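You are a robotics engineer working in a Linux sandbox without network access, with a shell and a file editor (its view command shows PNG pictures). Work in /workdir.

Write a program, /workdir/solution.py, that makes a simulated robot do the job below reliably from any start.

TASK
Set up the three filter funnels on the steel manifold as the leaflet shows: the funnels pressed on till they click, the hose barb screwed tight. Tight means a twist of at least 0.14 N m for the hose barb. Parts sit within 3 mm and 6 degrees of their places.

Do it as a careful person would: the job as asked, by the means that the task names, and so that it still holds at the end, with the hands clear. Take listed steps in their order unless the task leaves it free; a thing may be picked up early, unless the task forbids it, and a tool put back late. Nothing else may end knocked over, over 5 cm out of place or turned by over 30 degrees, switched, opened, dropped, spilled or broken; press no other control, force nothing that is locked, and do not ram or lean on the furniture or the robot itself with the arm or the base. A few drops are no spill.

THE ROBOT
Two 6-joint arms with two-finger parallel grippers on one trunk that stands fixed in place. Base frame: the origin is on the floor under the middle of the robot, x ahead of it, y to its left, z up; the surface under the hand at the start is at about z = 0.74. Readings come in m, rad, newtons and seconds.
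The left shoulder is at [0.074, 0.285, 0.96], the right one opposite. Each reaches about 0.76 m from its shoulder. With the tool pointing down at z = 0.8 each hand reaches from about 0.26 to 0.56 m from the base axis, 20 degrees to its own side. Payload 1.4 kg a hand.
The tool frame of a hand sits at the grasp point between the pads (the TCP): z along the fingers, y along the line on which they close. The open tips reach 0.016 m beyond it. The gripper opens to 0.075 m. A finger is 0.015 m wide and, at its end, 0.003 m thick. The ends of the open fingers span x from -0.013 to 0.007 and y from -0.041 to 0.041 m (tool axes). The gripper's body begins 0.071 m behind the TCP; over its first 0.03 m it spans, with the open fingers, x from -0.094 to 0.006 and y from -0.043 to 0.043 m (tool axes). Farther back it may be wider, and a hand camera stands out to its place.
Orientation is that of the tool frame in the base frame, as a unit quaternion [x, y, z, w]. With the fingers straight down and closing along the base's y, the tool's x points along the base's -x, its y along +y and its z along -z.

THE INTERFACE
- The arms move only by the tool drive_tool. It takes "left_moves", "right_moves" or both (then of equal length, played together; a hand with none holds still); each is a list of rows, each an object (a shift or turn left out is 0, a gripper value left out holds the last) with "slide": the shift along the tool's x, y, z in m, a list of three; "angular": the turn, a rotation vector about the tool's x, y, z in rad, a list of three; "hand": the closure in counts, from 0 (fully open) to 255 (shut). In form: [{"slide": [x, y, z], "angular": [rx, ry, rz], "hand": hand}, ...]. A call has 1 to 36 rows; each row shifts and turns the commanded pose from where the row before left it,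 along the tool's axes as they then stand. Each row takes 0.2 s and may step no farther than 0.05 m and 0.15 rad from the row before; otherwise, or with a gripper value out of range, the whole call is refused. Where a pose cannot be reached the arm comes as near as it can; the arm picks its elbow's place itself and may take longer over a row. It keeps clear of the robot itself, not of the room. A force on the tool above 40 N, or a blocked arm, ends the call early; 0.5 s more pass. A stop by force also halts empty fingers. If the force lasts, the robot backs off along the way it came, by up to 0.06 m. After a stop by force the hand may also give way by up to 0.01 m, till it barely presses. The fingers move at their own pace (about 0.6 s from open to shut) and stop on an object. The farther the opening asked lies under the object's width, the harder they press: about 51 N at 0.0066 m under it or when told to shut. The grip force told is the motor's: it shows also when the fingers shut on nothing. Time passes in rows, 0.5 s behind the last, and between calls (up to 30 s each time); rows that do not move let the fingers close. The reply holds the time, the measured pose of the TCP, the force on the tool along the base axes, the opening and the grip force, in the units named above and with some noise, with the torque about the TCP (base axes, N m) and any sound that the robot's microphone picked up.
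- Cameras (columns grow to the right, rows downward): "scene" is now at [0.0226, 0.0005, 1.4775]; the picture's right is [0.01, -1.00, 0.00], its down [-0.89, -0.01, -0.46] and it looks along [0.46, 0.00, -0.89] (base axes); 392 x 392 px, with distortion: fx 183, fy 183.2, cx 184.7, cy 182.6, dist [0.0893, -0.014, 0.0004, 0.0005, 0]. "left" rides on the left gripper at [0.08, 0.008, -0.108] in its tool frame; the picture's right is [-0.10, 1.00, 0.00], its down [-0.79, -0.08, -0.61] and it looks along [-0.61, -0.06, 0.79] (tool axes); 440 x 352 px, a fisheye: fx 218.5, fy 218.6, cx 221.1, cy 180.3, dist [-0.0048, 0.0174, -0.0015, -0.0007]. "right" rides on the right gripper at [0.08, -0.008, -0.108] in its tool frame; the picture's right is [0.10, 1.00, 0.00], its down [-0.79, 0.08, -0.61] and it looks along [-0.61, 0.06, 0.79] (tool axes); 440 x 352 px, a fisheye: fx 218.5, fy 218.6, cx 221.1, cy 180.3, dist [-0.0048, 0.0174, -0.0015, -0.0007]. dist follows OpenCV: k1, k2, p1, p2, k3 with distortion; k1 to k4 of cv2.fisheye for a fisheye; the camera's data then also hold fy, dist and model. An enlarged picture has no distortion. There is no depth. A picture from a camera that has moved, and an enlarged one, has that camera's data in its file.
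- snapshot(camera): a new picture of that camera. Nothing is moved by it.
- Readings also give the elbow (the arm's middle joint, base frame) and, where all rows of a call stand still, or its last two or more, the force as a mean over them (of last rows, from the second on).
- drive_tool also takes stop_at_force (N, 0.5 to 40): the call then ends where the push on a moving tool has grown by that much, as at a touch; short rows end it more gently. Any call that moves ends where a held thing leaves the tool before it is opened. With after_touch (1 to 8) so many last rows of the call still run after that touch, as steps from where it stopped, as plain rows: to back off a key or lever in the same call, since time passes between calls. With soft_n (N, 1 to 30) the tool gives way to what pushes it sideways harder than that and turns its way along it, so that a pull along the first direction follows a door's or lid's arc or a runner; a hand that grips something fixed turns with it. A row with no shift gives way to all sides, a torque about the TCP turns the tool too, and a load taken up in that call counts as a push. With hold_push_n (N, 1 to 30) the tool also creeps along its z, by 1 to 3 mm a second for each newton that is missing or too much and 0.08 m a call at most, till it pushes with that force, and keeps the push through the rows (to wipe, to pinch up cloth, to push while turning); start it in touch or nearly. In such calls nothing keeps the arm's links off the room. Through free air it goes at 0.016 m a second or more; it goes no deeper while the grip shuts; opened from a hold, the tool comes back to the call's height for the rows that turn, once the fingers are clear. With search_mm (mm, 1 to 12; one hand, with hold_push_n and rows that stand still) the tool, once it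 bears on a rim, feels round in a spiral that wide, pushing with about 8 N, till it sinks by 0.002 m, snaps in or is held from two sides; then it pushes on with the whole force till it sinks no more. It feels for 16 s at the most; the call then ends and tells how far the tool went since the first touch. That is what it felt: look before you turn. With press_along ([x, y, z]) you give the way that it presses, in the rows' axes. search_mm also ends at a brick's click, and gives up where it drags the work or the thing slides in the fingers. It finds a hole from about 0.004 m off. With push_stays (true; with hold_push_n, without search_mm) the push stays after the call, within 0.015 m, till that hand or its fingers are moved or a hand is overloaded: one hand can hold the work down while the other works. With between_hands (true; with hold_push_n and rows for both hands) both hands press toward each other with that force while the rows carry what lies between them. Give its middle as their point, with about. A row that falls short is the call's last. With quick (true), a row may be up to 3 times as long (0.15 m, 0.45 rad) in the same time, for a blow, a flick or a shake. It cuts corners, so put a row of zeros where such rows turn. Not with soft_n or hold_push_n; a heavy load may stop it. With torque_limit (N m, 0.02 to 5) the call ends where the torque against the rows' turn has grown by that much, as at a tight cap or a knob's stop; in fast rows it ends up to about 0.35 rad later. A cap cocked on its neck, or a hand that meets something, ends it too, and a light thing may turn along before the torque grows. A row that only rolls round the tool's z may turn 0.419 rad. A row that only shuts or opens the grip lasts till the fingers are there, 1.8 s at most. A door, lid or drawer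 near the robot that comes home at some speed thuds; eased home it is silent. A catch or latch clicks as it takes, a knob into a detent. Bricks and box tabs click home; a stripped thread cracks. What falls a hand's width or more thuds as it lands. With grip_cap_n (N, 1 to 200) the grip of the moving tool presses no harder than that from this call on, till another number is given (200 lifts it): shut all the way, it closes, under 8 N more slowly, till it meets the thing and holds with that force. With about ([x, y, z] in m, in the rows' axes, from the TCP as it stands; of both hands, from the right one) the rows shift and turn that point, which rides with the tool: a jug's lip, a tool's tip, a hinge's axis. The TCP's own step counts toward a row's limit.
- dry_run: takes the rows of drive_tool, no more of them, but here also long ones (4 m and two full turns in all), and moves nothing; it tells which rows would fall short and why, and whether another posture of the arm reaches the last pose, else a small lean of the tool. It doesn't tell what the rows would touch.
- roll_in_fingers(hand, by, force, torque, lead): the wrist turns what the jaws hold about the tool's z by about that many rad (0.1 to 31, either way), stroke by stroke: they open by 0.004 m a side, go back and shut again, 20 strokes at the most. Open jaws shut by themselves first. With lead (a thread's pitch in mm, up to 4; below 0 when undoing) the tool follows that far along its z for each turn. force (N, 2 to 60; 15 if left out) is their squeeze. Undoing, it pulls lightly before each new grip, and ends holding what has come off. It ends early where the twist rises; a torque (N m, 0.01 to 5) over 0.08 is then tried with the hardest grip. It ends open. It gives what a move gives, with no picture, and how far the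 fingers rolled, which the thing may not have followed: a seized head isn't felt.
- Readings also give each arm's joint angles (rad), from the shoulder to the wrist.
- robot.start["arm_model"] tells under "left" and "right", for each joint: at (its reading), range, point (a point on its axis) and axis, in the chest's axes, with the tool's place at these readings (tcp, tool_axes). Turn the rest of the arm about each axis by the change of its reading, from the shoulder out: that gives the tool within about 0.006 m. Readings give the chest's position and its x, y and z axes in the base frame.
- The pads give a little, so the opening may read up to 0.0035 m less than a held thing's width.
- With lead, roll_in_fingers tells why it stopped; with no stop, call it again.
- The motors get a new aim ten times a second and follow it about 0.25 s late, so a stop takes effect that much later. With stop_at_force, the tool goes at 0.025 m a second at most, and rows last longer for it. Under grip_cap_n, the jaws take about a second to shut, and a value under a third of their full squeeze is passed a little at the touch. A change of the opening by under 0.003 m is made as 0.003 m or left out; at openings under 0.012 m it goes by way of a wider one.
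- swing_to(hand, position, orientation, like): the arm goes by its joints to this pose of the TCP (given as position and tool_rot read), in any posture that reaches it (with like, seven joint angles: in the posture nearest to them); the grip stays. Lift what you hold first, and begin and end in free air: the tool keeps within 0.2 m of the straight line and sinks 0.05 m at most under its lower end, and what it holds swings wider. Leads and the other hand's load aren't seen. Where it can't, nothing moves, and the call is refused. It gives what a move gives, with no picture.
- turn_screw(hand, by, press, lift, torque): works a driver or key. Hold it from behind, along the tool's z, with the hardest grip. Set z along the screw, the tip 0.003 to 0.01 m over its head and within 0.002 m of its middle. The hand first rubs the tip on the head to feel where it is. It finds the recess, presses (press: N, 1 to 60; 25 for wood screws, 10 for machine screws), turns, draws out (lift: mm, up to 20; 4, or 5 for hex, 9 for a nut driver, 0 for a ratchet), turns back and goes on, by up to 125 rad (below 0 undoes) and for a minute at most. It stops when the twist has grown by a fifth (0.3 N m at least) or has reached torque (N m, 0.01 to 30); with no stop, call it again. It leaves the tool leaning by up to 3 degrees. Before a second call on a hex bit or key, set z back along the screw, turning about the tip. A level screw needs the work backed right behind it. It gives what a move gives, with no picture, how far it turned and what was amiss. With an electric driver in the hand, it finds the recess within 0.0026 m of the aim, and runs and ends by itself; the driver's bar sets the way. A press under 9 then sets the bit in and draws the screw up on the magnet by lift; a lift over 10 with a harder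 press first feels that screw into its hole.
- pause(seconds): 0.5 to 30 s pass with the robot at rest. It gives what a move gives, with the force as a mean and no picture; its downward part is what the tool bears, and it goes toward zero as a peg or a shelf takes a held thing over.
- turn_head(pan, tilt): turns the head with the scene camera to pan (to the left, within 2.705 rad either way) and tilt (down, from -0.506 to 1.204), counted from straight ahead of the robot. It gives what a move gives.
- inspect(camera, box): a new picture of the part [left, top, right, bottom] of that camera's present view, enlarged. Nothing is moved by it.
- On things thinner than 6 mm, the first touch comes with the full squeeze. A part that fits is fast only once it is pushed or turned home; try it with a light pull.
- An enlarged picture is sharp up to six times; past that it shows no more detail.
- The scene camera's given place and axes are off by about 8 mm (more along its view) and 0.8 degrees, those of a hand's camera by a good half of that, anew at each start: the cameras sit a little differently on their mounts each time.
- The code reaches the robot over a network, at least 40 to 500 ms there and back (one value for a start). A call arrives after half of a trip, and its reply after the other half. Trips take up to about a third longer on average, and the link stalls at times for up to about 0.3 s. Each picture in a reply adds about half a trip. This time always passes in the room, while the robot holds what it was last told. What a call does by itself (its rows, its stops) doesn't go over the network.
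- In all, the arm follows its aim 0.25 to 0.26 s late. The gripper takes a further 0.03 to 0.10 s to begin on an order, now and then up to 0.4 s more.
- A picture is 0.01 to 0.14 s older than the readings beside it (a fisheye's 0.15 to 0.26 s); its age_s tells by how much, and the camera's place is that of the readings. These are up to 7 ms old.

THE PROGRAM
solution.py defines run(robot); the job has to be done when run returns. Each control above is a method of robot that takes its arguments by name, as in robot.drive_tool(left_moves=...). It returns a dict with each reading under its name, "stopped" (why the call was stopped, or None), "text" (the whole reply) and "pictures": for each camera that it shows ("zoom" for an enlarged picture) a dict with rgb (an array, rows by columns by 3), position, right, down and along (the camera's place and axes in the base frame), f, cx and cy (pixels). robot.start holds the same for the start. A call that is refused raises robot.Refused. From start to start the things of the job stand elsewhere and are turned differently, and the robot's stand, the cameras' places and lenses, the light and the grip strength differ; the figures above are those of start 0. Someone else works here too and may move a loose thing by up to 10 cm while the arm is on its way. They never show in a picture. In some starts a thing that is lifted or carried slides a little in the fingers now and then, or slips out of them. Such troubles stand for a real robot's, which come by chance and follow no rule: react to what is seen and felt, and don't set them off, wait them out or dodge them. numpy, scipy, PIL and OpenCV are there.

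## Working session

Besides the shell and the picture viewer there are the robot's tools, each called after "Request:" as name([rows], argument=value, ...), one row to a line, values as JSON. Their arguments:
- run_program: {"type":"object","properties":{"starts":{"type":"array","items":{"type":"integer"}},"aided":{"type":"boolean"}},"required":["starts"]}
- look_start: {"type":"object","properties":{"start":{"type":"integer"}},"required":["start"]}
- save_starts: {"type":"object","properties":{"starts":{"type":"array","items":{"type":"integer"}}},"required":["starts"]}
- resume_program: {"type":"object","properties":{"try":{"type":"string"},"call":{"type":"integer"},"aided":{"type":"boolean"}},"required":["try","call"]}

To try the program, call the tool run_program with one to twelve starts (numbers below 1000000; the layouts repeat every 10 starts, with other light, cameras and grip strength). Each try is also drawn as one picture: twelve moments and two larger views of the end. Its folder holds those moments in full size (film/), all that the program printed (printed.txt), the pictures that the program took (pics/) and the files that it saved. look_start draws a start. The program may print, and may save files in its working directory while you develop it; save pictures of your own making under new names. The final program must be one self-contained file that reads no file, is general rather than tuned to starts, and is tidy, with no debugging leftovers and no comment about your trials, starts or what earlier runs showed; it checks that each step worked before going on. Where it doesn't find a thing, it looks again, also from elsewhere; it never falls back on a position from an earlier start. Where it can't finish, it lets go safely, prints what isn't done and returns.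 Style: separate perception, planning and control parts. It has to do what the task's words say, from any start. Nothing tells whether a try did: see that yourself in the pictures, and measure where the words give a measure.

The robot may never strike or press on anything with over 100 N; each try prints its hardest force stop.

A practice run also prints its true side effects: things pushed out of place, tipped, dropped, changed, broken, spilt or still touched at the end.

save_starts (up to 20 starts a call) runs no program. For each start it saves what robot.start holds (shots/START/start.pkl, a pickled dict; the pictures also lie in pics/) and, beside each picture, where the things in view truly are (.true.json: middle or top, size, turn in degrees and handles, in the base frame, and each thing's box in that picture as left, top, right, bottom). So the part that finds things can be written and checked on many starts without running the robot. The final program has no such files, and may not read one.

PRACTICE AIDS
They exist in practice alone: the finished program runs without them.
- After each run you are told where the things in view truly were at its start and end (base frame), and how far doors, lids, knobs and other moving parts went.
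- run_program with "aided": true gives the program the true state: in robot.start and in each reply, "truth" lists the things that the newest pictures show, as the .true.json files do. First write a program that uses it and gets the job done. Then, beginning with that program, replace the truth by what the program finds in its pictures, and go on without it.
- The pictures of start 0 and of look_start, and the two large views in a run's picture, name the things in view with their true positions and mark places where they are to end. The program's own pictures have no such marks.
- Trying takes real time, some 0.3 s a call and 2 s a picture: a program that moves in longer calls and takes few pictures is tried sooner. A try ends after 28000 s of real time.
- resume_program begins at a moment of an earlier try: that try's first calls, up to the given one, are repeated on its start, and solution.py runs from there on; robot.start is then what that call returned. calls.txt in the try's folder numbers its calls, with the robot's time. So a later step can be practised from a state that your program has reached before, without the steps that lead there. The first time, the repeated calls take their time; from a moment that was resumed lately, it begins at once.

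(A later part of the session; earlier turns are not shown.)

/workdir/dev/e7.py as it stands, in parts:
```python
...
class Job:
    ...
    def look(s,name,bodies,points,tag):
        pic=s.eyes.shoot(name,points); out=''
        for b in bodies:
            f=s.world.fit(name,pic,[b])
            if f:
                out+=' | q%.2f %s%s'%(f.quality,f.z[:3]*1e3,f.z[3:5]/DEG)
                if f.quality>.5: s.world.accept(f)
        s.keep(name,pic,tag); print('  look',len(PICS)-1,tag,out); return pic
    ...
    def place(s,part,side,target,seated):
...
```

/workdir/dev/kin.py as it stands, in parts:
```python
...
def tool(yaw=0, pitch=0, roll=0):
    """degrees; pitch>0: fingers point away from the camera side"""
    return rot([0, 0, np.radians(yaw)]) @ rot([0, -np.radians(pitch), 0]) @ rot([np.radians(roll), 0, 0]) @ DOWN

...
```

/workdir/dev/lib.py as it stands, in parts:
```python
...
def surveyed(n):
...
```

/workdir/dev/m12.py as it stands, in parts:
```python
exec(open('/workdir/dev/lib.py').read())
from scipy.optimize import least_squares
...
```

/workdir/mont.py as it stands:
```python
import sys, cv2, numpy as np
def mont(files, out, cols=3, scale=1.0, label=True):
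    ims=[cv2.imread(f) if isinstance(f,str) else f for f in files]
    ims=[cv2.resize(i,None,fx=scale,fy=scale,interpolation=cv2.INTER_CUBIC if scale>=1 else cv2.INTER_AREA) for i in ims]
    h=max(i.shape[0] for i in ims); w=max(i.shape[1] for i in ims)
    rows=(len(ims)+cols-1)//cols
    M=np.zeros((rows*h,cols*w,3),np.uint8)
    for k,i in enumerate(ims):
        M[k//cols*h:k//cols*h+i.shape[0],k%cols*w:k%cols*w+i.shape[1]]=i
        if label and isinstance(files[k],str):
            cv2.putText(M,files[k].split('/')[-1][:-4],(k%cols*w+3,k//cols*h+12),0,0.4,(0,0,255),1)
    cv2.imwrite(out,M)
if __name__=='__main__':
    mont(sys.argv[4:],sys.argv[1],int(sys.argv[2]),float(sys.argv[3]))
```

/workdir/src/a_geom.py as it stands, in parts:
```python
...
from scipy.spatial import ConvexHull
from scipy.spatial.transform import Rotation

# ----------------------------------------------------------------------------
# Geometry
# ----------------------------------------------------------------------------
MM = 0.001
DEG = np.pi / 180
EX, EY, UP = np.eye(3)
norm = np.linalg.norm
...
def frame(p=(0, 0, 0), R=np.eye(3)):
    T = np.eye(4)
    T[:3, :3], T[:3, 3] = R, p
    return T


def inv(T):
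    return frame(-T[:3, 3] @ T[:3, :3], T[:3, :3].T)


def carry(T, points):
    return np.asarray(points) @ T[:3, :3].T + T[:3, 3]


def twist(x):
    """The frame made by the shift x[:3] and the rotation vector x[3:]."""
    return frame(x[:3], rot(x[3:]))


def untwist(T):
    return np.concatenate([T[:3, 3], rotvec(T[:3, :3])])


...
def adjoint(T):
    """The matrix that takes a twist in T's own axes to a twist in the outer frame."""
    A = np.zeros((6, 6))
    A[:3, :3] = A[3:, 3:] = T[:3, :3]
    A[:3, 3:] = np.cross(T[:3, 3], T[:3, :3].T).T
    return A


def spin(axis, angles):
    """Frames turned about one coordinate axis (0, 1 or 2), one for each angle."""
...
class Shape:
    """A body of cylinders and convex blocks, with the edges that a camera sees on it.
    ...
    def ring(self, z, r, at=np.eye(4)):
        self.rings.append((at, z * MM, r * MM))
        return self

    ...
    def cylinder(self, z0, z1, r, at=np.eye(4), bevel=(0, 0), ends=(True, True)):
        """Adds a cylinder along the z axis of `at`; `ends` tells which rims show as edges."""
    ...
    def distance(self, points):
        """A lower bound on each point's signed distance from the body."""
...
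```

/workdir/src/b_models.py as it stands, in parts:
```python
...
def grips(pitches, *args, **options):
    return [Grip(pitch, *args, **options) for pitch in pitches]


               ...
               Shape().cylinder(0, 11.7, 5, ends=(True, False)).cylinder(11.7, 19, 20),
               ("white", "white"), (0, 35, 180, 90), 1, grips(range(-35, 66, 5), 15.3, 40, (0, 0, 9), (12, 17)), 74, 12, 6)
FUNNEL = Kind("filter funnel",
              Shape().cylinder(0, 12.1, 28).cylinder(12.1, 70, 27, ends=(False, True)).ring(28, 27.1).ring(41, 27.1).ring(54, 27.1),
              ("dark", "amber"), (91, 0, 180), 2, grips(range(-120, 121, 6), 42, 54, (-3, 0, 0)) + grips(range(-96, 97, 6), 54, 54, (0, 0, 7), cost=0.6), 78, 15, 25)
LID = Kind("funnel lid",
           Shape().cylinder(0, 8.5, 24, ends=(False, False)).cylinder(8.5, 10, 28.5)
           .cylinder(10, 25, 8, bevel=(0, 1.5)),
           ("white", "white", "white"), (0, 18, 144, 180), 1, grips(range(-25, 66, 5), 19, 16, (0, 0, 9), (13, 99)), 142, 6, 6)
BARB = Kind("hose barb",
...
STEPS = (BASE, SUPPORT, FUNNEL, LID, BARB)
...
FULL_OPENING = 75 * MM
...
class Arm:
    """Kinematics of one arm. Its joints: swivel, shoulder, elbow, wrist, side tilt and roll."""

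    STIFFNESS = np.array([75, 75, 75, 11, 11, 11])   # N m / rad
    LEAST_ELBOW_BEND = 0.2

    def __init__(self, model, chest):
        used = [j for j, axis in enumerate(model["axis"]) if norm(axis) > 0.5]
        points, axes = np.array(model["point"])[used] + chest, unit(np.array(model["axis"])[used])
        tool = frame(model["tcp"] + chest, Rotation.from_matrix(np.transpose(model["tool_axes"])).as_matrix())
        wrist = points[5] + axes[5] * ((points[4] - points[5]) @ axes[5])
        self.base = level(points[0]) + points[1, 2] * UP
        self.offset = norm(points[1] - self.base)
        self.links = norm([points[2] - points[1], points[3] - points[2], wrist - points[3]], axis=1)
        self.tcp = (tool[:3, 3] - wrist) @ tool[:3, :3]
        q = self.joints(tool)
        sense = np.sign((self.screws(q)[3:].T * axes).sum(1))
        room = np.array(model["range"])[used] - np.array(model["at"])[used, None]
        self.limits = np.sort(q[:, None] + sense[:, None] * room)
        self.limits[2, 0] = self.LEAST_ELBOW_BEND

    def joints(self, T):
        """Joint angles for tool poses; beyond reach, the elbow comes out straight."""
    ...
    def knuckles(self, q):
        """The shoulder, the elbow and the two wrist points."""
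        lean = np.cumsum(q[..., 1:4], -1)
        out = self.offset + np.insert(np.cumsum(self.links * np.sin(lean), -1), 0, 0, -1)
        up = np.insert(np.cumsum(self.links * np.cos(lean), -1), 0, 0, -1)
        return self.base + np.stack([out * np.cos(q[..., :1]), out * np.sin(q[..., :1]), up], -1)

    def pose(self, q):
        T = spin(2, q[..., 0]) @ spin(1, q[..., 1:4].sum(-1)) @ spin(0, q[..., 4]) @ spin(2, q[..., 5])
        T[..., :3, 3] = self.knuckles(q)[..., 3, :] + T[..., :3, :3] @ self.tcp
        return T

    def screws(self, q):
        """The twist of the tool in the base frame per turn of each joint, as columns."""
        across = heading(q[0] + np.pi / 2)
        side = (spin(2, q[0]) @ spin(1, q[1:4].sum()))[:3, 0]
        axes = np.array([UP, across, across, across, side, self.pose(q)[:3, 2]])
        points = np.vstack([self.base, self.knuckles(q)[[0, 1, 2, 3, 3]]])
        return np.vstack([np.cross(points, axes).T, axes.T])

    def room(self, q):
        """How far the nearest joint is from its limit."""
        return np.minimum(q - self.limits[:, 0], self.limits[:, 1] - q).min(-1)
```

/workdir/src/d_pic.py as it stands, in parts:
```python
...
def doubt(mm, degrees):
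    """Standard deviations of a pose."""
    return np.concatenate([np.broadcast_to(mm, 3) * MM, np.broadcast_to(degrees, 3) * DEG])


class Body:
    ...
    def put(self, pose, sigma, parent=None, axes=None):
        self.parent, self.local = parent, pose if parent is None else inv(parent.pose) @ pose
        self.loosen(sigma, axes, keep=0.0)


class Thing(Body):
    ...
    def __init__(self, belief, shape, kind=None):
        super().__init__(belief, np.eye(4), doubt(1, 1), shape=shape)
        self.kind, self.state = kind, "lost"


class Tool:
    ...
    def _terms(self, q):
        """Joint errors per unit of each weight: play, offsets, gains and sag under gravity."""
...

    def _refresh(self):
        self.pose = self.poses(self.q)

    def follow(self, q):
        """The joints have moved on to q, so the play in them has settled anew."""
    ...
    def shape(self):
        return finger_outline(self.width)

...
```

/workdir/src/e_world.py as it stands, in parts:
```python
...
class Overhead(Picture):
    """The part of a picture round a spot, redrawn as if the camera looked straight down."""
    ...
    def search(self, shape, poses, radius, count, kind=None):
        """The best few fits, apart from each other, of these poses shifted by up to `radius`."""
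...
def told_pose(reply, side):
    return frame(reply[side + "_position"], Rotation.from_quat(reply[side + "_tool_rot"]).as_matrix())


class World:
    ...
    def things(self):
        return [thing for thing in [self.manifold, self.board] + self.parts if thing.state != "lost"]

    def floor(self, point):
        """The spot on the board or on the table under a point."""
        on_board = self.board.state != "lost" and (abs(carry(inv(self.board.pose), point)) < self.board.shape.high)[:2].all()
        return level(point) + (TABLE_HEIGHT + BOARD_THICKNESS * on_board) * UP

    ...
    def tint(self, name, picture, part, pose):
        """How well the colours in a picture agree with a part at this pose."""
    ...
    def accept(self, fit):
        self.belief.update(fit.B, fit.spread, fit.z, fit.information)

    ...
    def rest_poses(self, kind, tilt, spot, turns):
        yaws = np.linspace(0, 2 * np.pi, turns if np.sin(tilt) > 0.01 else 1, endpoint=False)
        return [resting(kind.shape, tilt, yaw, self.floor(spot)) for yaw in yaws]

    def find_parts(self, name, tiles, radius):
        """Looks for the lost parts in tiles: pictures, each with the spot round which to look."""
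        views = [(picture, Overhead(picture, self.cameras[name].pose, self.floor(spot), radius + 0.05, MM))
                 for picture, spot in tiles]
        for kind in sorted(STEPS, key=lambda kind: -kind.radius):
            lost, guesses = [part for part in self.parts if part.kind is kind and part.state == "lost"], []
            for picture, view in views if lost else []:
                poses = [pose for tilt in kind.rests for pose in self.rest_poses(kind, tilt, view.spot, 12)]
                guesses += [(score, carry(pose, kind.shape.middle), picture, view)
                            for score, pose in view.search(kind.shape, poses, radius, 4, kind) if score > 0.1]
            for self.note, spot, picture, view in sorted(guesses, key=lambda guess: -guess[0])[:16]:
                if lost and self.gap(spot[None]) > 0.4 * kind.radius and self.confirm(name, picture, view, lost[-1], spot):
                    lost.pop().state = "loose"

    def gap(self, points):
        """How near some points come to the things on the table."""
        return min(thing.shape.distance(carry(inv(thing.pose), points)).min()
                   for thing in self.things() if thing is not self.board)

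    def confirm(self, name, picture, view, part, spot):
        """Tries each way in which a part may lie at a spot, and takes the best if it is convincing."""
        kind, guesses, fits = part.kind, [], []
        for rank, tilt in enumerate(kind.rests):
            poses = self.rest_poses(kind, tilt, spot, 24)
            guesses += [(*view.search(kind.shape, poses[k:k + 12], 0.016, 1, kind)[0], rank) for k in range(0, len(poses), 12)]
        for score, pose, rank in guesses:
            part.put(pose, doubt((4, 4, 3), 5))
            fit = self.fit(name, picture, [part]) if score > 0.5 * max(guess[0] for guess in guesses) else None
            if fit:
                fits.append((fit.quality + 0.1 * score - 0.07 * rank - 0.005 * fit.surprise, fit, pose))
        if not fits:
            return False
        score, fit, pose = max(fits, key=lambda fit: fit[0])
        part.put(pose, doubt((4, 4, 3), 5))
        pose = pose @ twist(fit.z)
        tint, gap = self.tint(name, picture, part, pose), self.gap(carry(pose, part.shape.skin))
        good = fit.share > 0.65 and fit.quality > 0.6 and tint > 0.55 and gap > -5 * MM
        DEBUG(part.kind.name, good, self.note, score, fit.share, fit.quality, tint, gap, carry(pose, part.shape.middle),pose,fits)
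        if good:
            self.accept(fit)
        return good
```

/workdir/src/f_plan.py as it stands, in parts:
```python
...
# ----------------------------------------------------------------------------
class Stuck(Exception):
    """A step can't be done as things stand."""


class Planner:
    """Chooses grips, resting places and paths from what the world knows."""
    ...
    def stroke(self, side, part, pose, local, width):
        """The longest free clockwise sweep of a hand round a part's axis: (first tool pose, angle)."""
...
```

View /workdir/tmp/a.png

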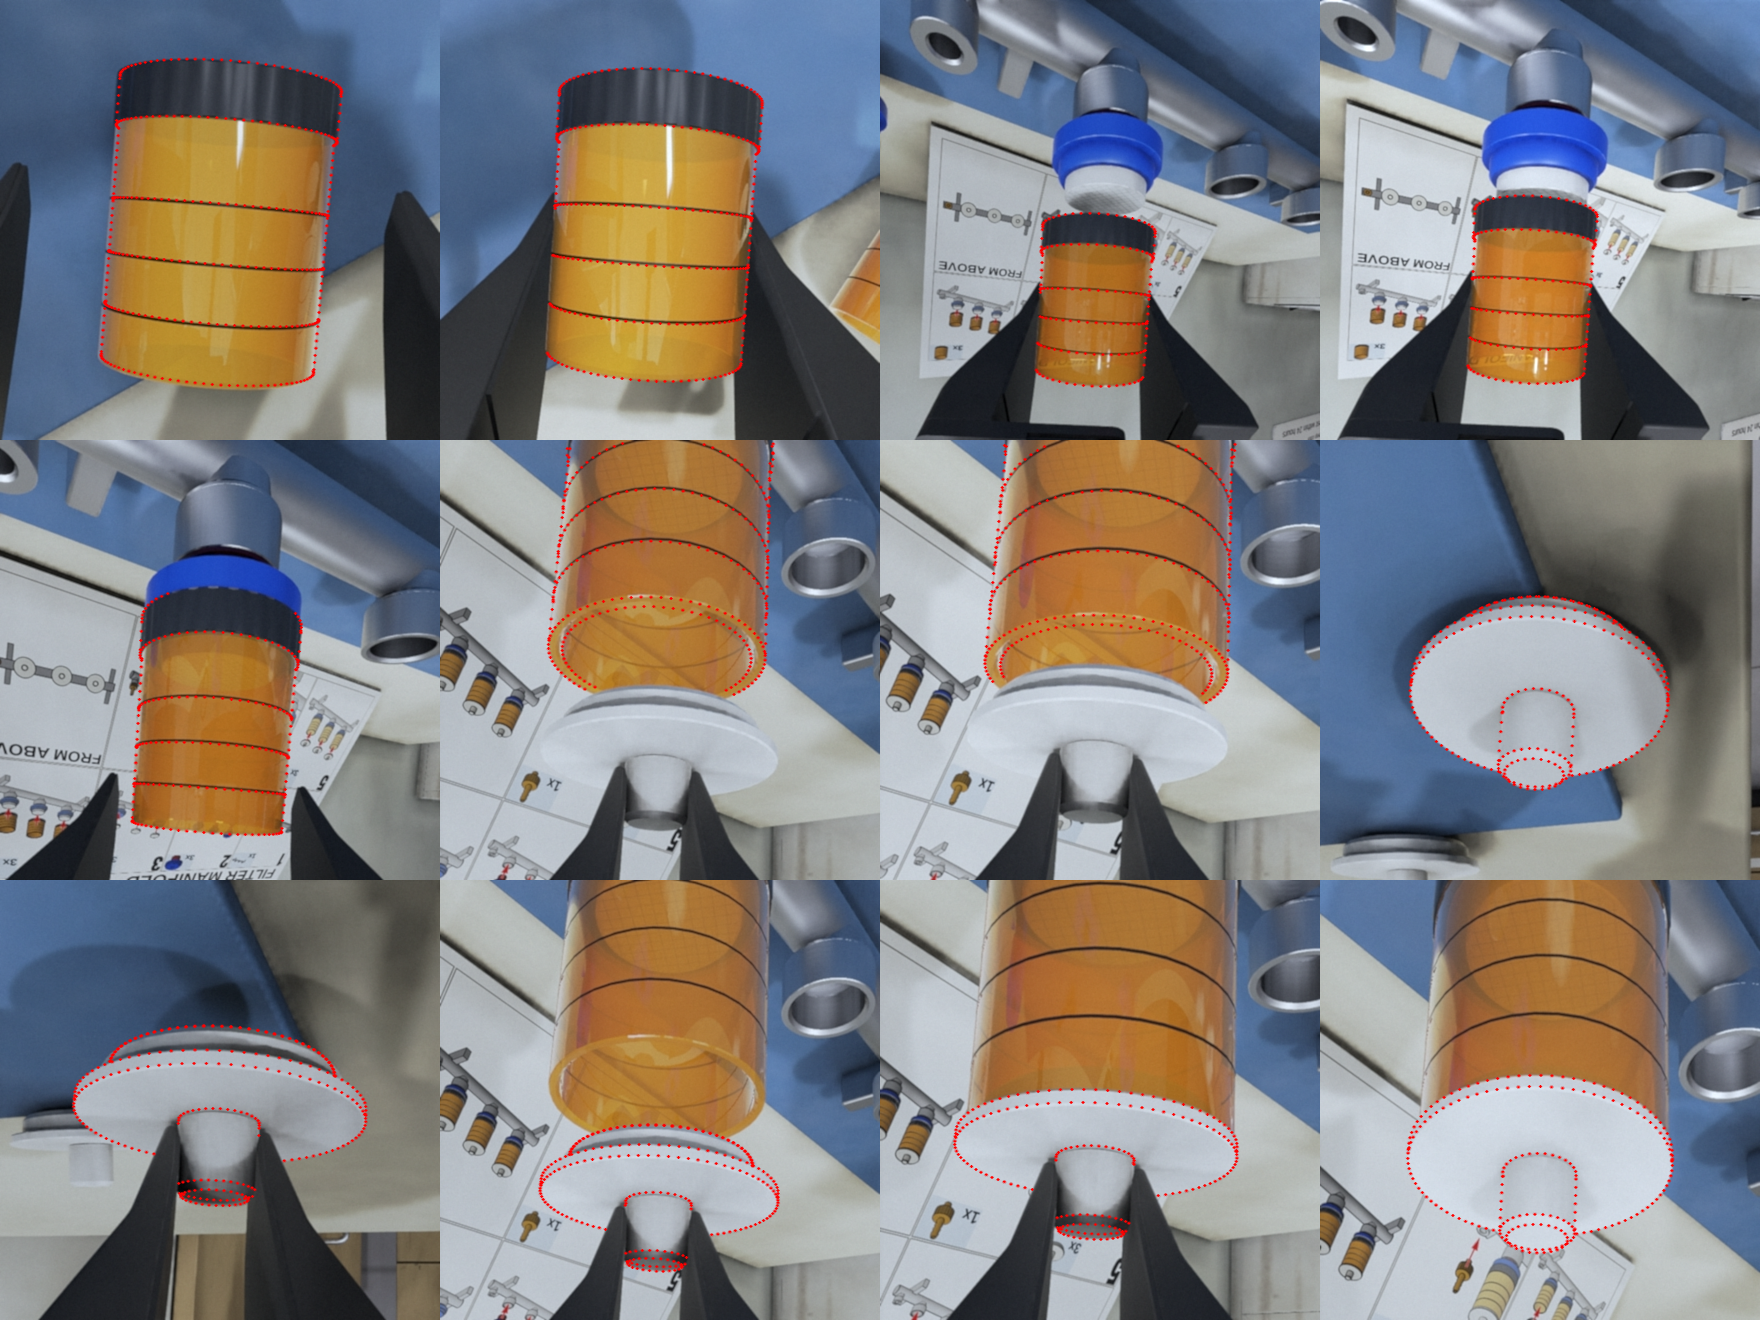

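```bash
cd /workdir && python3 - <<'EOF'
import re
s=open('src/b_models.py').read()
s=s.replace('''Shape().cylinder(0, 12.1, 28).cylinder(12.1, 70, 27, ends=(False, True)).ring(28, 27.1).ring(41, 27.1).ring(54, 27.1),''','''Shape().cylinder(0, 12.2, 27.8).cylinder(12.2, 70, 27, ends=(False, True)).ring(70, 23.6)
              .ring(30.3, 27.1).ring(43.4, 27.1).ring(56.4, 27.1),''')
s=s.replace('''Shape().cylinder(0, 8.5, 24, ends=(False, False)).cylinder(8.5, 10, 28.5)
           .cylinder(10, 25, 8, bevel=(0, 1.5)),''','''Shape().cylinder(0, 7.3, 22.6, ends=(True, False)).cylinder(7.3, 9.7, 28.5)
           .cylinder(9.7, 25, 8, bevel=(0, 1.5)),''')
s=s.replace("(12, 17)), 74, 12, 6)","(12, 17)), 74.5, 12, 6)").replace("142, 6, 6)","141.5, 7, 6)")
open('src/b_models.py','w').write(s)
EOF
cat > dev/t5.py <<'EOF'
exec(open('/workdir/dev/lib.py').read())
for n in sys.argv[1:]:
    w=surveyed(n); pl=Planner(w)
    for kind in STEPS:
        for part,y in zip([p for p in w.parts if p.kind is kind],kind.places):
            seat=w.manifold.pose@frame([0,y,kind.seat]); part.put(seat,doubt(1,1)); part.state='seated'
    print(n,seat[:3,3]*1e3,'yaw %.0f'%(np.arctan2(seat[1,0],seat[0,0])/DEG))
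    for nm,G,wd in (('nut',grips(range(-60,91,6),16,26,(0,0,9)),.036),('tip',grips(range(-60,91,6),40,9,(0,0,9)),.018)):
        print('   ',nm,' '.join('%d:%d'%(round(g.pitch/DEG),a/DEG+.1) for g in G for a in [pl.stroke('right',part,seat,g.local,wd)[1]] if a>0))
EOF
OMP_NUM_THREADS=1 python3 dev/t5.py 0 1 4 5 6 7
```

```text
0 [ 465.62 -127.4   792.  ] yaw -0
    nut -60:22 -54:30 -48:30 -42:45 -36:45 -30:45 -24:52 -18:60 -12:82 -6:30 0:15 36:15 42:60 48:67 54:90 60:97
    tip -60:22 -54:30 -48:30 -42:45 -36:45 -30:45 -24:52 -18:60 -12:75 -6:75 0:67 6:45 12:37 18:7 24:22 30:75 36:120 42:120 48:120 54:120 60:120 66:105 72:90
1 [ 472.65 -216.49  792.  ] yaw 0
    nut -60:30 -54:37 -48:37 -42:45 -36:52 -30:52 -24:67 -18:75 -12:97 -6:30 0:15 36:15 42:45 48:60 54:75 60:82
    tip -60:30 -54:37 -48:37 -42:45 -36:45 -30:52 -24:60 -18:75 -12:97 -6:82 0:75 6:60 12:45 18:7 24:22 30:60 36:112 42:105 48:112 54:105 60:105 66:90 72:75
4 [ 474.79 -165.63  792.  ] yaw 0
    nut -60:30 -54:30 -48:37 -42:37 -36:45 -30:52 -24:60 -18:67 -12:90 -6:30 0:15 36:15 42:52 48:60 54:82 60:90
    tip -60:30 -54:30 -48:37 -42:37 -36:45 -30:45 -24:52 -18:60 -12:75 -6:82 0:67 6:52 12:45 18:7 24:22 30:67 36:120 42:112 48:112 54:112 60:112 66:97 72:82
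5 [ 580.8  -116.17  792.  ] yaw 0
    nut -60:7 -54:7 -48:7 -42:15 -36:15 -30:15 -24:15 -18:7 36:7 42:30 48:45 54:67 60:82
    tip -60:7 -54:7 -48:7 -42:15 -36:15 -30:15 -24:15 24:22 30:37 36:82 42:90 48:97 54:97 60:105 66:105 72:90
6 [ 529.92 -163.65  792.  ] yaw 2
    nut -60:22 -54:22 -48:22 -42:22 -36:30 -30:30 -24:37 -18:37 -12:45 0:15 36:15 42:45 48:60 54:75 60:90
    tip -60:15 -54:22 -48:22 -42:22 -36:30 -30:30 -24:30 -18:37 -12:37 -6:45 0:60 6:52 12:45 18:7 24:22 30:60 36:105 42:105 48:105 54:105 60:112 66:97 72:82
7 [ 621.58 -186.04  792.01] yaw 0
    nut -36:7 -30:7 42:15 48:30 54:52 60:67
    tip -36:7 -30:7 24:22 30:37 36:67 42:75 48:82 54:82 60:90 66:90 72:82
```

```bash
cd /workdir && grep -n "" runs/012_start4/calls.txt | sed -n 165,200p | cut -c1-220; grep -c "" runs/012_start4/calls.txt
```

```text
165:165 242.5 s drive_tool
166:166 244.0 s drive_tool
167:167 245.6 s drive_tool
168:168 248.0 s drive_tool
169:169 250.4 s drive_tool
170:170 251.6 s drive_tool
171:171 251.8 s inspect
172:172 252.8 s drive_tool
173:173 256.4 s drive_tool
174:174 257.6 s drive_tool
175:175 257.7 s inspect
176:176 260.8 s drive_tool
177:177 260.9 s inspect
178:178 263.4 s drive_tool
179:179 265.9 s drive_tool
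180:180 267.1 s drive_tool
181:181 267.2 s inspect
182:182 268.3 s drive_tool
183:183 271.7 s drive_tool
184:184 272.9 s drive_tool
185:185 273.0 s inspect
186:186 276.0 s drive_tool
187:187 276.1 s inspect
188:188 278.6 s drive_tool
189:189 281.0 s drive_tool
190:190 282.2 s drive_tool
191:191 282.4 s inspect
192:192 283.5 s drive_tool
193:193 287.0 s drive_tool
194:194 288.2 s drive_tool
195:195 288.3 s inspect
196:196 291.6 s drive_tool
197:197 291.7 s inspect
198:198 294.2 s drive_tool
199:199 296.6 s drive_tool
200:200 297.8 s drive_tool
373
```

```bash
cd /workdir && sed -n 128,160p runs/012_start4/calls.txt | tr '\n' ';'
cat > solution.py <<'EOF'
def run(robot):
    print(robot.start['text'][:1500])
    r=robot.dry_run(right_moves=[{"slide":[0,0,0.01]}]*3); print(r['text'][:600])
EOF
```

```text
128 180.6 s inspect;129 186.9 s drive_tool;130 190.2 s drive_tool;131 190.3 s snapshot;132 190.5 s inspect;133 192.2 s drive_tool;134 194.3 s drive_tool;135 195.8 s drive_tool;136 195.9 s inspect;137 200.4 s drive_tool;138 200.5 s snapshot;139 200.8 s inspect;140 202.8 s drive_tool;141 202.9 s inspect;142 203.1 s inspect;143 205.0 s drive_tool;144 206.4 s drive_tool;145 206.5 s inspect;146 207.8 s drive_tool;147 209.4 s drive_tool;148 209.6 s inspect;149 213.9 s drive_tool;150 221.9 s drive_tool;151 223.9 s drive_tool;152 224.1 s snapshot;153 224.3 s inspect;154 225.8 s drive_tool;155 228.4 s drive_tool;156 229.8 s drive_tool;157 229.9 s inspect;158 236.7 s drive_tool;159 236.8 s snapshot;160 237.2 s inspect;
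```

Request:
resume_program(try="012_start4", call=154)

```text
start 4: the program ran to its end; ended at 226 s after 1 calls; force stops 0; side effects: none; picture: runs/013_start4/film.png
truly, at the start (base frame, m): filter base middle [0.579, -0.238, 0.769], turned -3.0 degrees; filter support middle [0.287, 0.09, 0.757], turned -77.0 degrees; funnel lid middle [0.492, 0.225, 0.76], turned -90.0 degrees; filter base middle [0.399, -0.263, 0.769], turned -90.0 degrees; filter support middle [0.271, 0.024, 0.757], turned 82.0 degrees; funnel lid middle [0.348, 0.372, 0.758], turned -2.0 degrees; filter base middle [0.27, -0.228, 0.769], turned -110.0 degrees; filter support middle [0.386, -0.181, 0.757], turned -101.0 degrees; funnel lid middle [0.267, 0.282, 0.76], turned 30.0 degrees; filter funnel middle [0.503, -0.441, 0.768], turned -153.0 degrees; filter funnel middle [0.409, -0.369, 0.776], turned -121.0 degrees; filter funnel middle [0.268, -0.334, 0.775], turned -80.0 degrees; hose barb middle [0.432, 0.37, 0.753], turned 19.0 degrees; steel manifold middle [0.477, -0.02, 0.778], turned -90.0 degrees; blue work board middle [0.427, -0.02, 0.75], turned -90.0 degrees
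truly, at the end (base frame, m): filter base middle [0.579, -0.238, 0.769], turned -3.0 degrees; filter support middle [0.287, 0.09, 0.757], turned -77.0 degrees; funnel lid middle [0.492, 0.225, 0.76], turned -90.0 degrees; filter base middle [0.477, -0.105, 0.811], turned -75.0 degrees; filter support middle [0.477, -0.105, 0.831], turned 61.0 degrees; funnel lid middle [0.348, 0.372, 0.758], turned -2.0 degrees; filter base middle [0.27, -0.228, 0.769], turned -110.0 degrees; filter support middle [0.386, -0.181, 0.757], turned -101.0 degrees; funnel lid middle [0.478, -0.105, 0.901], turned 10.0 degrees; filter funnel middle [0.503, -0.441, 0.768], turned -153.0 degrees; filter funnel middle [0.477, -0.105, 0.86], turned -162.0 degrees; filter funnel middle [0.269, -0.339, 0.775], turned -83.0 degrees; hose barb middle [0.295, 0.214, 0.761], turned -91.0 degrees; blue work board middle [0.427, -0.02, 0.75], turned -90.0 degrees; steel manifold middle [0.477, -0.02, 0.778], turned -90.0 degrees
time: 225.8
left_position: [0.1608, 0.5588, 0.9711]
left_tool_rot: [-0.567, 0.824, 0.004, 0.001]
left_ft_force: [0.1, -0.8, -0.5]
left_moment: [0.0, 0.02, 0.01]
left_width: 0.0389
left_gripper_force: 0.0
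left_joint angles: [-1.199, 0.185, 0.0, 1.656, 1.295, 1.576, 0.007]
left_elbow: [0.0849, 0.3639, 1.2189]
right_position: [0.3048, 0.2105, 0.7906]
right_tool_rot: [0.951, 0.011, 0.307, 0.02]
right_ft_force: [0.6, -0.1, 2.0]
right_moment: [0.03, 0.14, 0.0]
right_width: 0.0451
right_gripper_force: 0.0
right_joint angles: [1.356, 1.285, 0.0, 0.771, 0.97, 2.187, -1.843]
right_elbow: [0.1178, -0.0332, 1.0349]
right hand out of reach, approached as far as the arm can: row 3 (row 3: the arm would meet the robot's body; short by 0.003 m and 0.0 rad)
right joints allow a turn about the tool's z of: [0.349, -0.175]
chest position: [-0.0, 0.0002, 0.96]
chest axes: [[1.0, 0.0, 0.0], [0.0, 1.0, 0.0], [0.0, 0.0, 1.0]]
head pan, tilt: [0.003, 1.033]
every row is in reach
```

```bash
cd /workdir && cat dev/e6.py; head -40 runs/010_start4/printed.txt | cut -c1-200
```

```text
import pickle
def run(robot):
    w=World(robot.start); h=Hand(robot,w,'right'); arm=h.arm; L=[]
    def go(tag,aims,rest=0):
        h.drive(aims,rest); L.append((tag,h.aim,h.tool.q,np.array(h.reply['right_joint angles'])))
    for p,pitch in (([0.42,-0.15,0.88],20),([0.6,-0.1,0.88],45)):
        q=arm.joints(frame(p)@spin(2,.3)@spin(1,np.pi-pitch*DEG))
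        go('a',h.glide(h.aim,q),2)
        s=np.array([1,1,1,-1,1,1])*1e-3
        for d in [2]*14+[-2]*18: go('stair',[h.aim+d*s])
        for d in (30,-30,20,-20,12,-12,12,12,12,-12,-12): go('step',[h.aim+d*s])
        for d in (30,-30,20,-20,12,-12,12,12,12,-12,-12): go('ramp',[h.aim+d*s*k/6 for k in range(1,7)])
        for d in (30,-30,10,-10,4,4,-4,-4): go('dith',[h.aim+(d+a)*s for a in (20,-17,14,-11,9,-7,5,-3,0)])
        for k in range(2): go('wait',[],10)
    pickle.dump(L,open('log.pkl','wb'))
```

```bash
cd /workdir && cp -r src tmp/src_old && python3 - <<'EOF'
s=open('src/b_models.py').read()
a=s.index('    def screws(self, q):'); b=s.index('    def room(self, q):')
s=s[:a]+'''    def screws(self, q):
        """The twist of the tool in the base frame per turn of each joint, as columns."""
        wrist = spin(2, q[..., 0]) @ spin(1, q[..., 1:4].sum(-1))
        across = wrist[..., :3, 1]
        axes = np.stack([0 * across + UP, across, across, across, wrist[..., :3, 0], self.pose(q)[..., :3, 2]], -2)
        points = np.insert(self.knuckles(q)[..., [0, 1, 2, 3, 3], :], 0, self.base, -2)
        return np.concatenate([np.cross(points, axes), axes], -1).swapaxes(-1, -2)

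    def lean(self, q, force, point):
        """How far the aim has to lie beyond posture q for the tool to exert a force at a point."""
        return np.concatenate([force, np.cross(point, force)]) @ self.screws(q) / self.STIFFNESS

'''+s[b:]
s=s.replace('''    LEAST_ELBOW_BEND = 0.2
''','''    LEAST_ELBOW_BEND = 0.2
    MOST_SWIVEL = 1.25                               # farther inward, the upper arm meets the trunk
''').replace('''        self.limits[2, 0] = self.LEAST_ELBOW_BEND
''','''        self.limits[2, 0] = self.LEAST_ELBOW_BEND
        self.limits[0] = np.sort(np.sign(self.base[1]) * np.array([-self.MOST_SWIVEL, np.pi / 2]))
''')
s=s.replace("(0, 0, 9), (12, 17))","(0, 0, 9), (12.5, 17))")
open('src/b_models.py','w').write(s)

s=open('src/a_geom.py').read()
s=s.replace('''from scipy.spatial.transform import Rotation

''','''from scipy.spatial.transform import Rotation


class Stuck(Exception):
    """A step can't be done as things stand."""


''',1)
open('src/a_geom.py','w').write(s)

s=open('src/f_plan.py').read()
s=s.replace('''class Stuck(Exception):
    """A step can't be done as things stand."""


''','')
open('src/f_plan.py','w').write(s)
EOF
cat > src/g_ctrl.py <<'EOF'


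# ----------------------------------------------------------------------------
# Control
# ----------------------------------------------------------------------------
class Hand:
    """Drives one arm. Its joints are soft and stick, so they stay somewhat behind their aim."""

    ROWS, ROW_SHIFT, ROW_TURN = 36, 0.045, 0.14
    FRICTION = np.array([4, 5.5, 7, 6.5, 8, 8]) * 1e-3   # how far a moving joint trails its aim
    SHAKE = np.outer([2.8, -2.4, 2, -1.6, 1.3, -1, 0.7, -0.4, 0], FRICTION * (1, 1, 1, -1, 1, 1))

    def __init__(self, robot, world, side):
        self.robot, self.side, self.tool = robot, side, world.tools[side]
        self.arm, self.aim = self.tool.arm, self.tool.q
        self.part, self.grip, self.reply, self.heard = None, None, robot.start, ""

    def drive(self, aims, rest=0, opening=None, **options):
        """Sends joint aims, one a row, and then rests for some rows."""
        aims = np.vstack([self.aim, *aims])
        poses = self.arm.pose(aims)
        steps = [untwist(inv(a) @ b) for a, b in zip(poses, poses[1:])] + [np.zeros(6)] * rest
        rows = [{"slide": step[:3].tolist(), "angular": step[3:].tolist()} for step in steps]
        if opening is not None:
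            rows[0]["hand"] = int(round(255 * (1 - min(opening / FULL_OPENING, 1))))
        for first in range(0, len(rows), self.ROWS):
            reply = self.reply = self.robot.drive_tool(**{self.side + "_moves": rows[first:first + self.ROWS]}, **options)
            self.tool.follow(self.arm.joints(told_pose(reply, self.side)))
            self.tool.width = reply[self.side + "_width"]
            self.heard += str(reply.get("heard", ""))
            if reply["stopped"] or "out of reach" in reply["text"]:
                self.aim = self.tool.q
                raise Stuck(f"the {self.side} arm stopped short: {reply['stopped'] or 'out of reach'}")
        self.aim = aims[-1]

    def glide(self, start, end, pace=1.0):
        """Aims from one posture to another that begin and end gently."""
        poses = self.arm.pose(np.linspace(start, end, 9))
        steps = np.array([untwist(inv(a) @ b) for a, b in zip(poses, poses[1:])])
        rows = 8 * max(norm(steps[:, :3], axis=1).max() / self.ROW_SHIFT, norm(steps[:, 3:], axis=1).max() / self.ROW_TURN)
        shares = np.cumsum([0.5] + [1] * int(rows / pace + 0.2) + [0.4])
        return list(start + np.outer(shares / shares[-1], end - start))

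    def move(self, corners, pace=1.0, rest=1, **options):
        """Aims at one posture after another in free air."""
        aims = [self.aim]
        for corner in corners:
            if abs(corner - aims[-1]).max() > 0.025 or corner is corners[-1]:
                aims += self.glide(aims[-1], corner, pace)
        self.drive(aims[1:], rest, **options)
        self.aim = self.tool.q + np.clip(self.aim - self.tool.q, -2.5 * self.FRICTION, 2.5 * self.FRICTION)

    def settle(self, pose, pace=0.25, **options):
        """Goes to a pose close by and shakes the joints free, so that they come to rest on their aim."""
        q = self.tool.joints(pose)
        self.drive(self.glide(self.aim, q, pace) + list(q + self.SHAKE), 1, **options)

    def lean(self, q, force):
        """The aim at which the hand, in posture q, presses its part straight down."""
        return q + self.arm.lean(q, -force * UP, carry(self.tool.poses(q), self.hand_point())) 

    def press(self, force):
        """Presses the part straight down from where it is, giving way to all sides."""
        self.drive(self.glide(self.aim, self.lean(self.tool.q, force), 0.4), 2)

    def shut(self, force):
        self.drive([], 2, 0, grip_cap_n=force)

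    def open(self, width):
        self.drive([], 2, width)
EOF
```

```text
(no output)
```

```bash
cd /workdir && python3 - <<'EOF'
s=open('src/b_models.py').read()
a=s.index('    def lean(self, q, force, point):'); b=s.index('    def room(self, q):')
s=s[:a]+s[b:]
open('src/b_models.py','w').write(s)

s=open('src/d_pic.py').read()
s=s.replace('''    def _refresh(self):
''','''    def lean(self, q, force, point):
        """How far the aim has to lie beyond readings q for the tool to press straight down at a point."""
        screws = adjoint(self.base) @ self.arm.screws(q + self._terms(q) @ self.weights)
        return -force * np.concatenate([UP, np.cross(point, UP)]) @ screws / Arm.STIFFNESS

    def _refresh(self):
''')
s=s.replace('''        self.kind, self.state = kind, "lost"
''','''        self.kind, self.state, self.seen = kind, "lost", False
''')
open('src/d_pic.py','w').write(s)

s=open('src/g_ctrl.py').read()
s=s.replace("return q + self.arm.lean(q, -force * UP, carry(self.tool.poses(q), self.hand_point())) ","return q + self.tool.lean(q, force, (self.tool.poses(q) @ self.part.local)[:3, 3])")
open('src/g_ctrl.py','w').write(s)

s=open('src/e_world.py').read()
s=s.replace('''    def floor(self, point):''','''    def lost(self):
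        return [thing for thing in [self.manifold, self.board] + self.parts if thing.state == "lost"]

    def stack(self, place):
        """The parts that are seated at a place on the manifold, from the bottom up."""
        return [part for part in self.parts if part.state == "seated" and abs(part.local[1, 3] - place) < 0.02]

    def seat(self, kind, place):
        """The pose of a part that sits on what is under it at a place."""
        pose = self.manifold.pose @ frame([0, place, kind.seat])
        for below in [part for part in self.stack(place) if part.kind.seat < kind.seat][-1:]:
            pose[:2, 3] = carry(below.pose, below.kind.height * UP)[:2]
        return pose

    def floor(self, point):''')
a=s.index('    def find_parts(')
s=s[:a]+'''    def find_parts(self, name, tiles, radius):
        """Looks for the lost parts in tiles: pictures, each with the spot round which to look."""
        views = [(picture, Overhead(picture, self.cameras[name].pose, self.floor(spot), radius + 0.05, MM))
                 for picture, spot in tiles]
        for kind in sorted(STEPS, key=lambda kind: -kind.radius):
            lost, guesses = [part for part in self.lost() if part.kind is kind], []
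            for picture, view in views if lost else []:
                poses = [pose for tilt in kind.rests for pose in self.rest_poses(kind, tilt, view.spot, 12)]
                guesses += [(score, carry(pose, kind.shape.middle), picture, view)
                            for score, pose in view.search(kind.shape, poses, radius, 4, kind) if score > 0.1]
            for _, spot, picture, view in sorted(guesses, key=lambda guess: -guess[0])[:16]:
                if lost and self.gap(spot[None]) > 0.4 * kind.radius:
                    if self.confirm(name, picture, lost[-1], self.guesses(view, kind, spot)):
                        lost.pop()

    def gap(self, points):
        """How near some points come to the things on the table."""
        return min(thing.shape.distance(carry(inv(thing.pose), points)).min()
                   for thing in self.things() if thing is not self.board)

    def guesses(self, view, kind, spot):
        """The ways in which a part may lie at a spot, each with a bonus for being likely."""
        found = []
        for rank, tilt in enumerate(kind.rests):
            poses = self.rest_poses(kind, tilt, spot, 24)
            found += [(*view.search(kind.shape, poses[k:k + 12], 0.016, 1, kind)[0], rank) for k in range(0, len(poses), 12)]
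        best = max(score for score, _, _ in found)
        return [(0.1 * score - 0.07 * rank, pose) for score, pose, rank in found if score > 0.5 * best]

    def confirm(self, name, picture, part, guesses):
        """Tries some poses of a loose part and takes the best. If that isn't convincing, the part is lost."""
        part.state, before, sigma, fits = "lost", part.pose, doubt((4, 4, 3), 5), []
        for bonus, pose in guesses:
            part.put(pose, sigma)
            fit = self.fit(name, picture, [part])
            if fit:
                fits.append((fit.quality + bonus - 0.005 * fit.surprise, fit, pose))
        if fits:
            _, fit, guess = max(fits, key=lambda fit: fit[0])
            part.put(guess, sigma)
            pose = guess @ twist(fit.z)
            if (fit.share > 0.65 and fit.quality > 0.6 and self.tint(name, picture, part, pose) > 0.55
                    and self.gap(carry(pose, part.shape.skin)) > -5 * MM):
                self.accept(fit)
                part.state, part.seen = "loose", True
                return True
        part.put(before, sigma)
        return False
'''
open('src/e_world.py','w').write(s)
EOF
```

```text
(no output)
```

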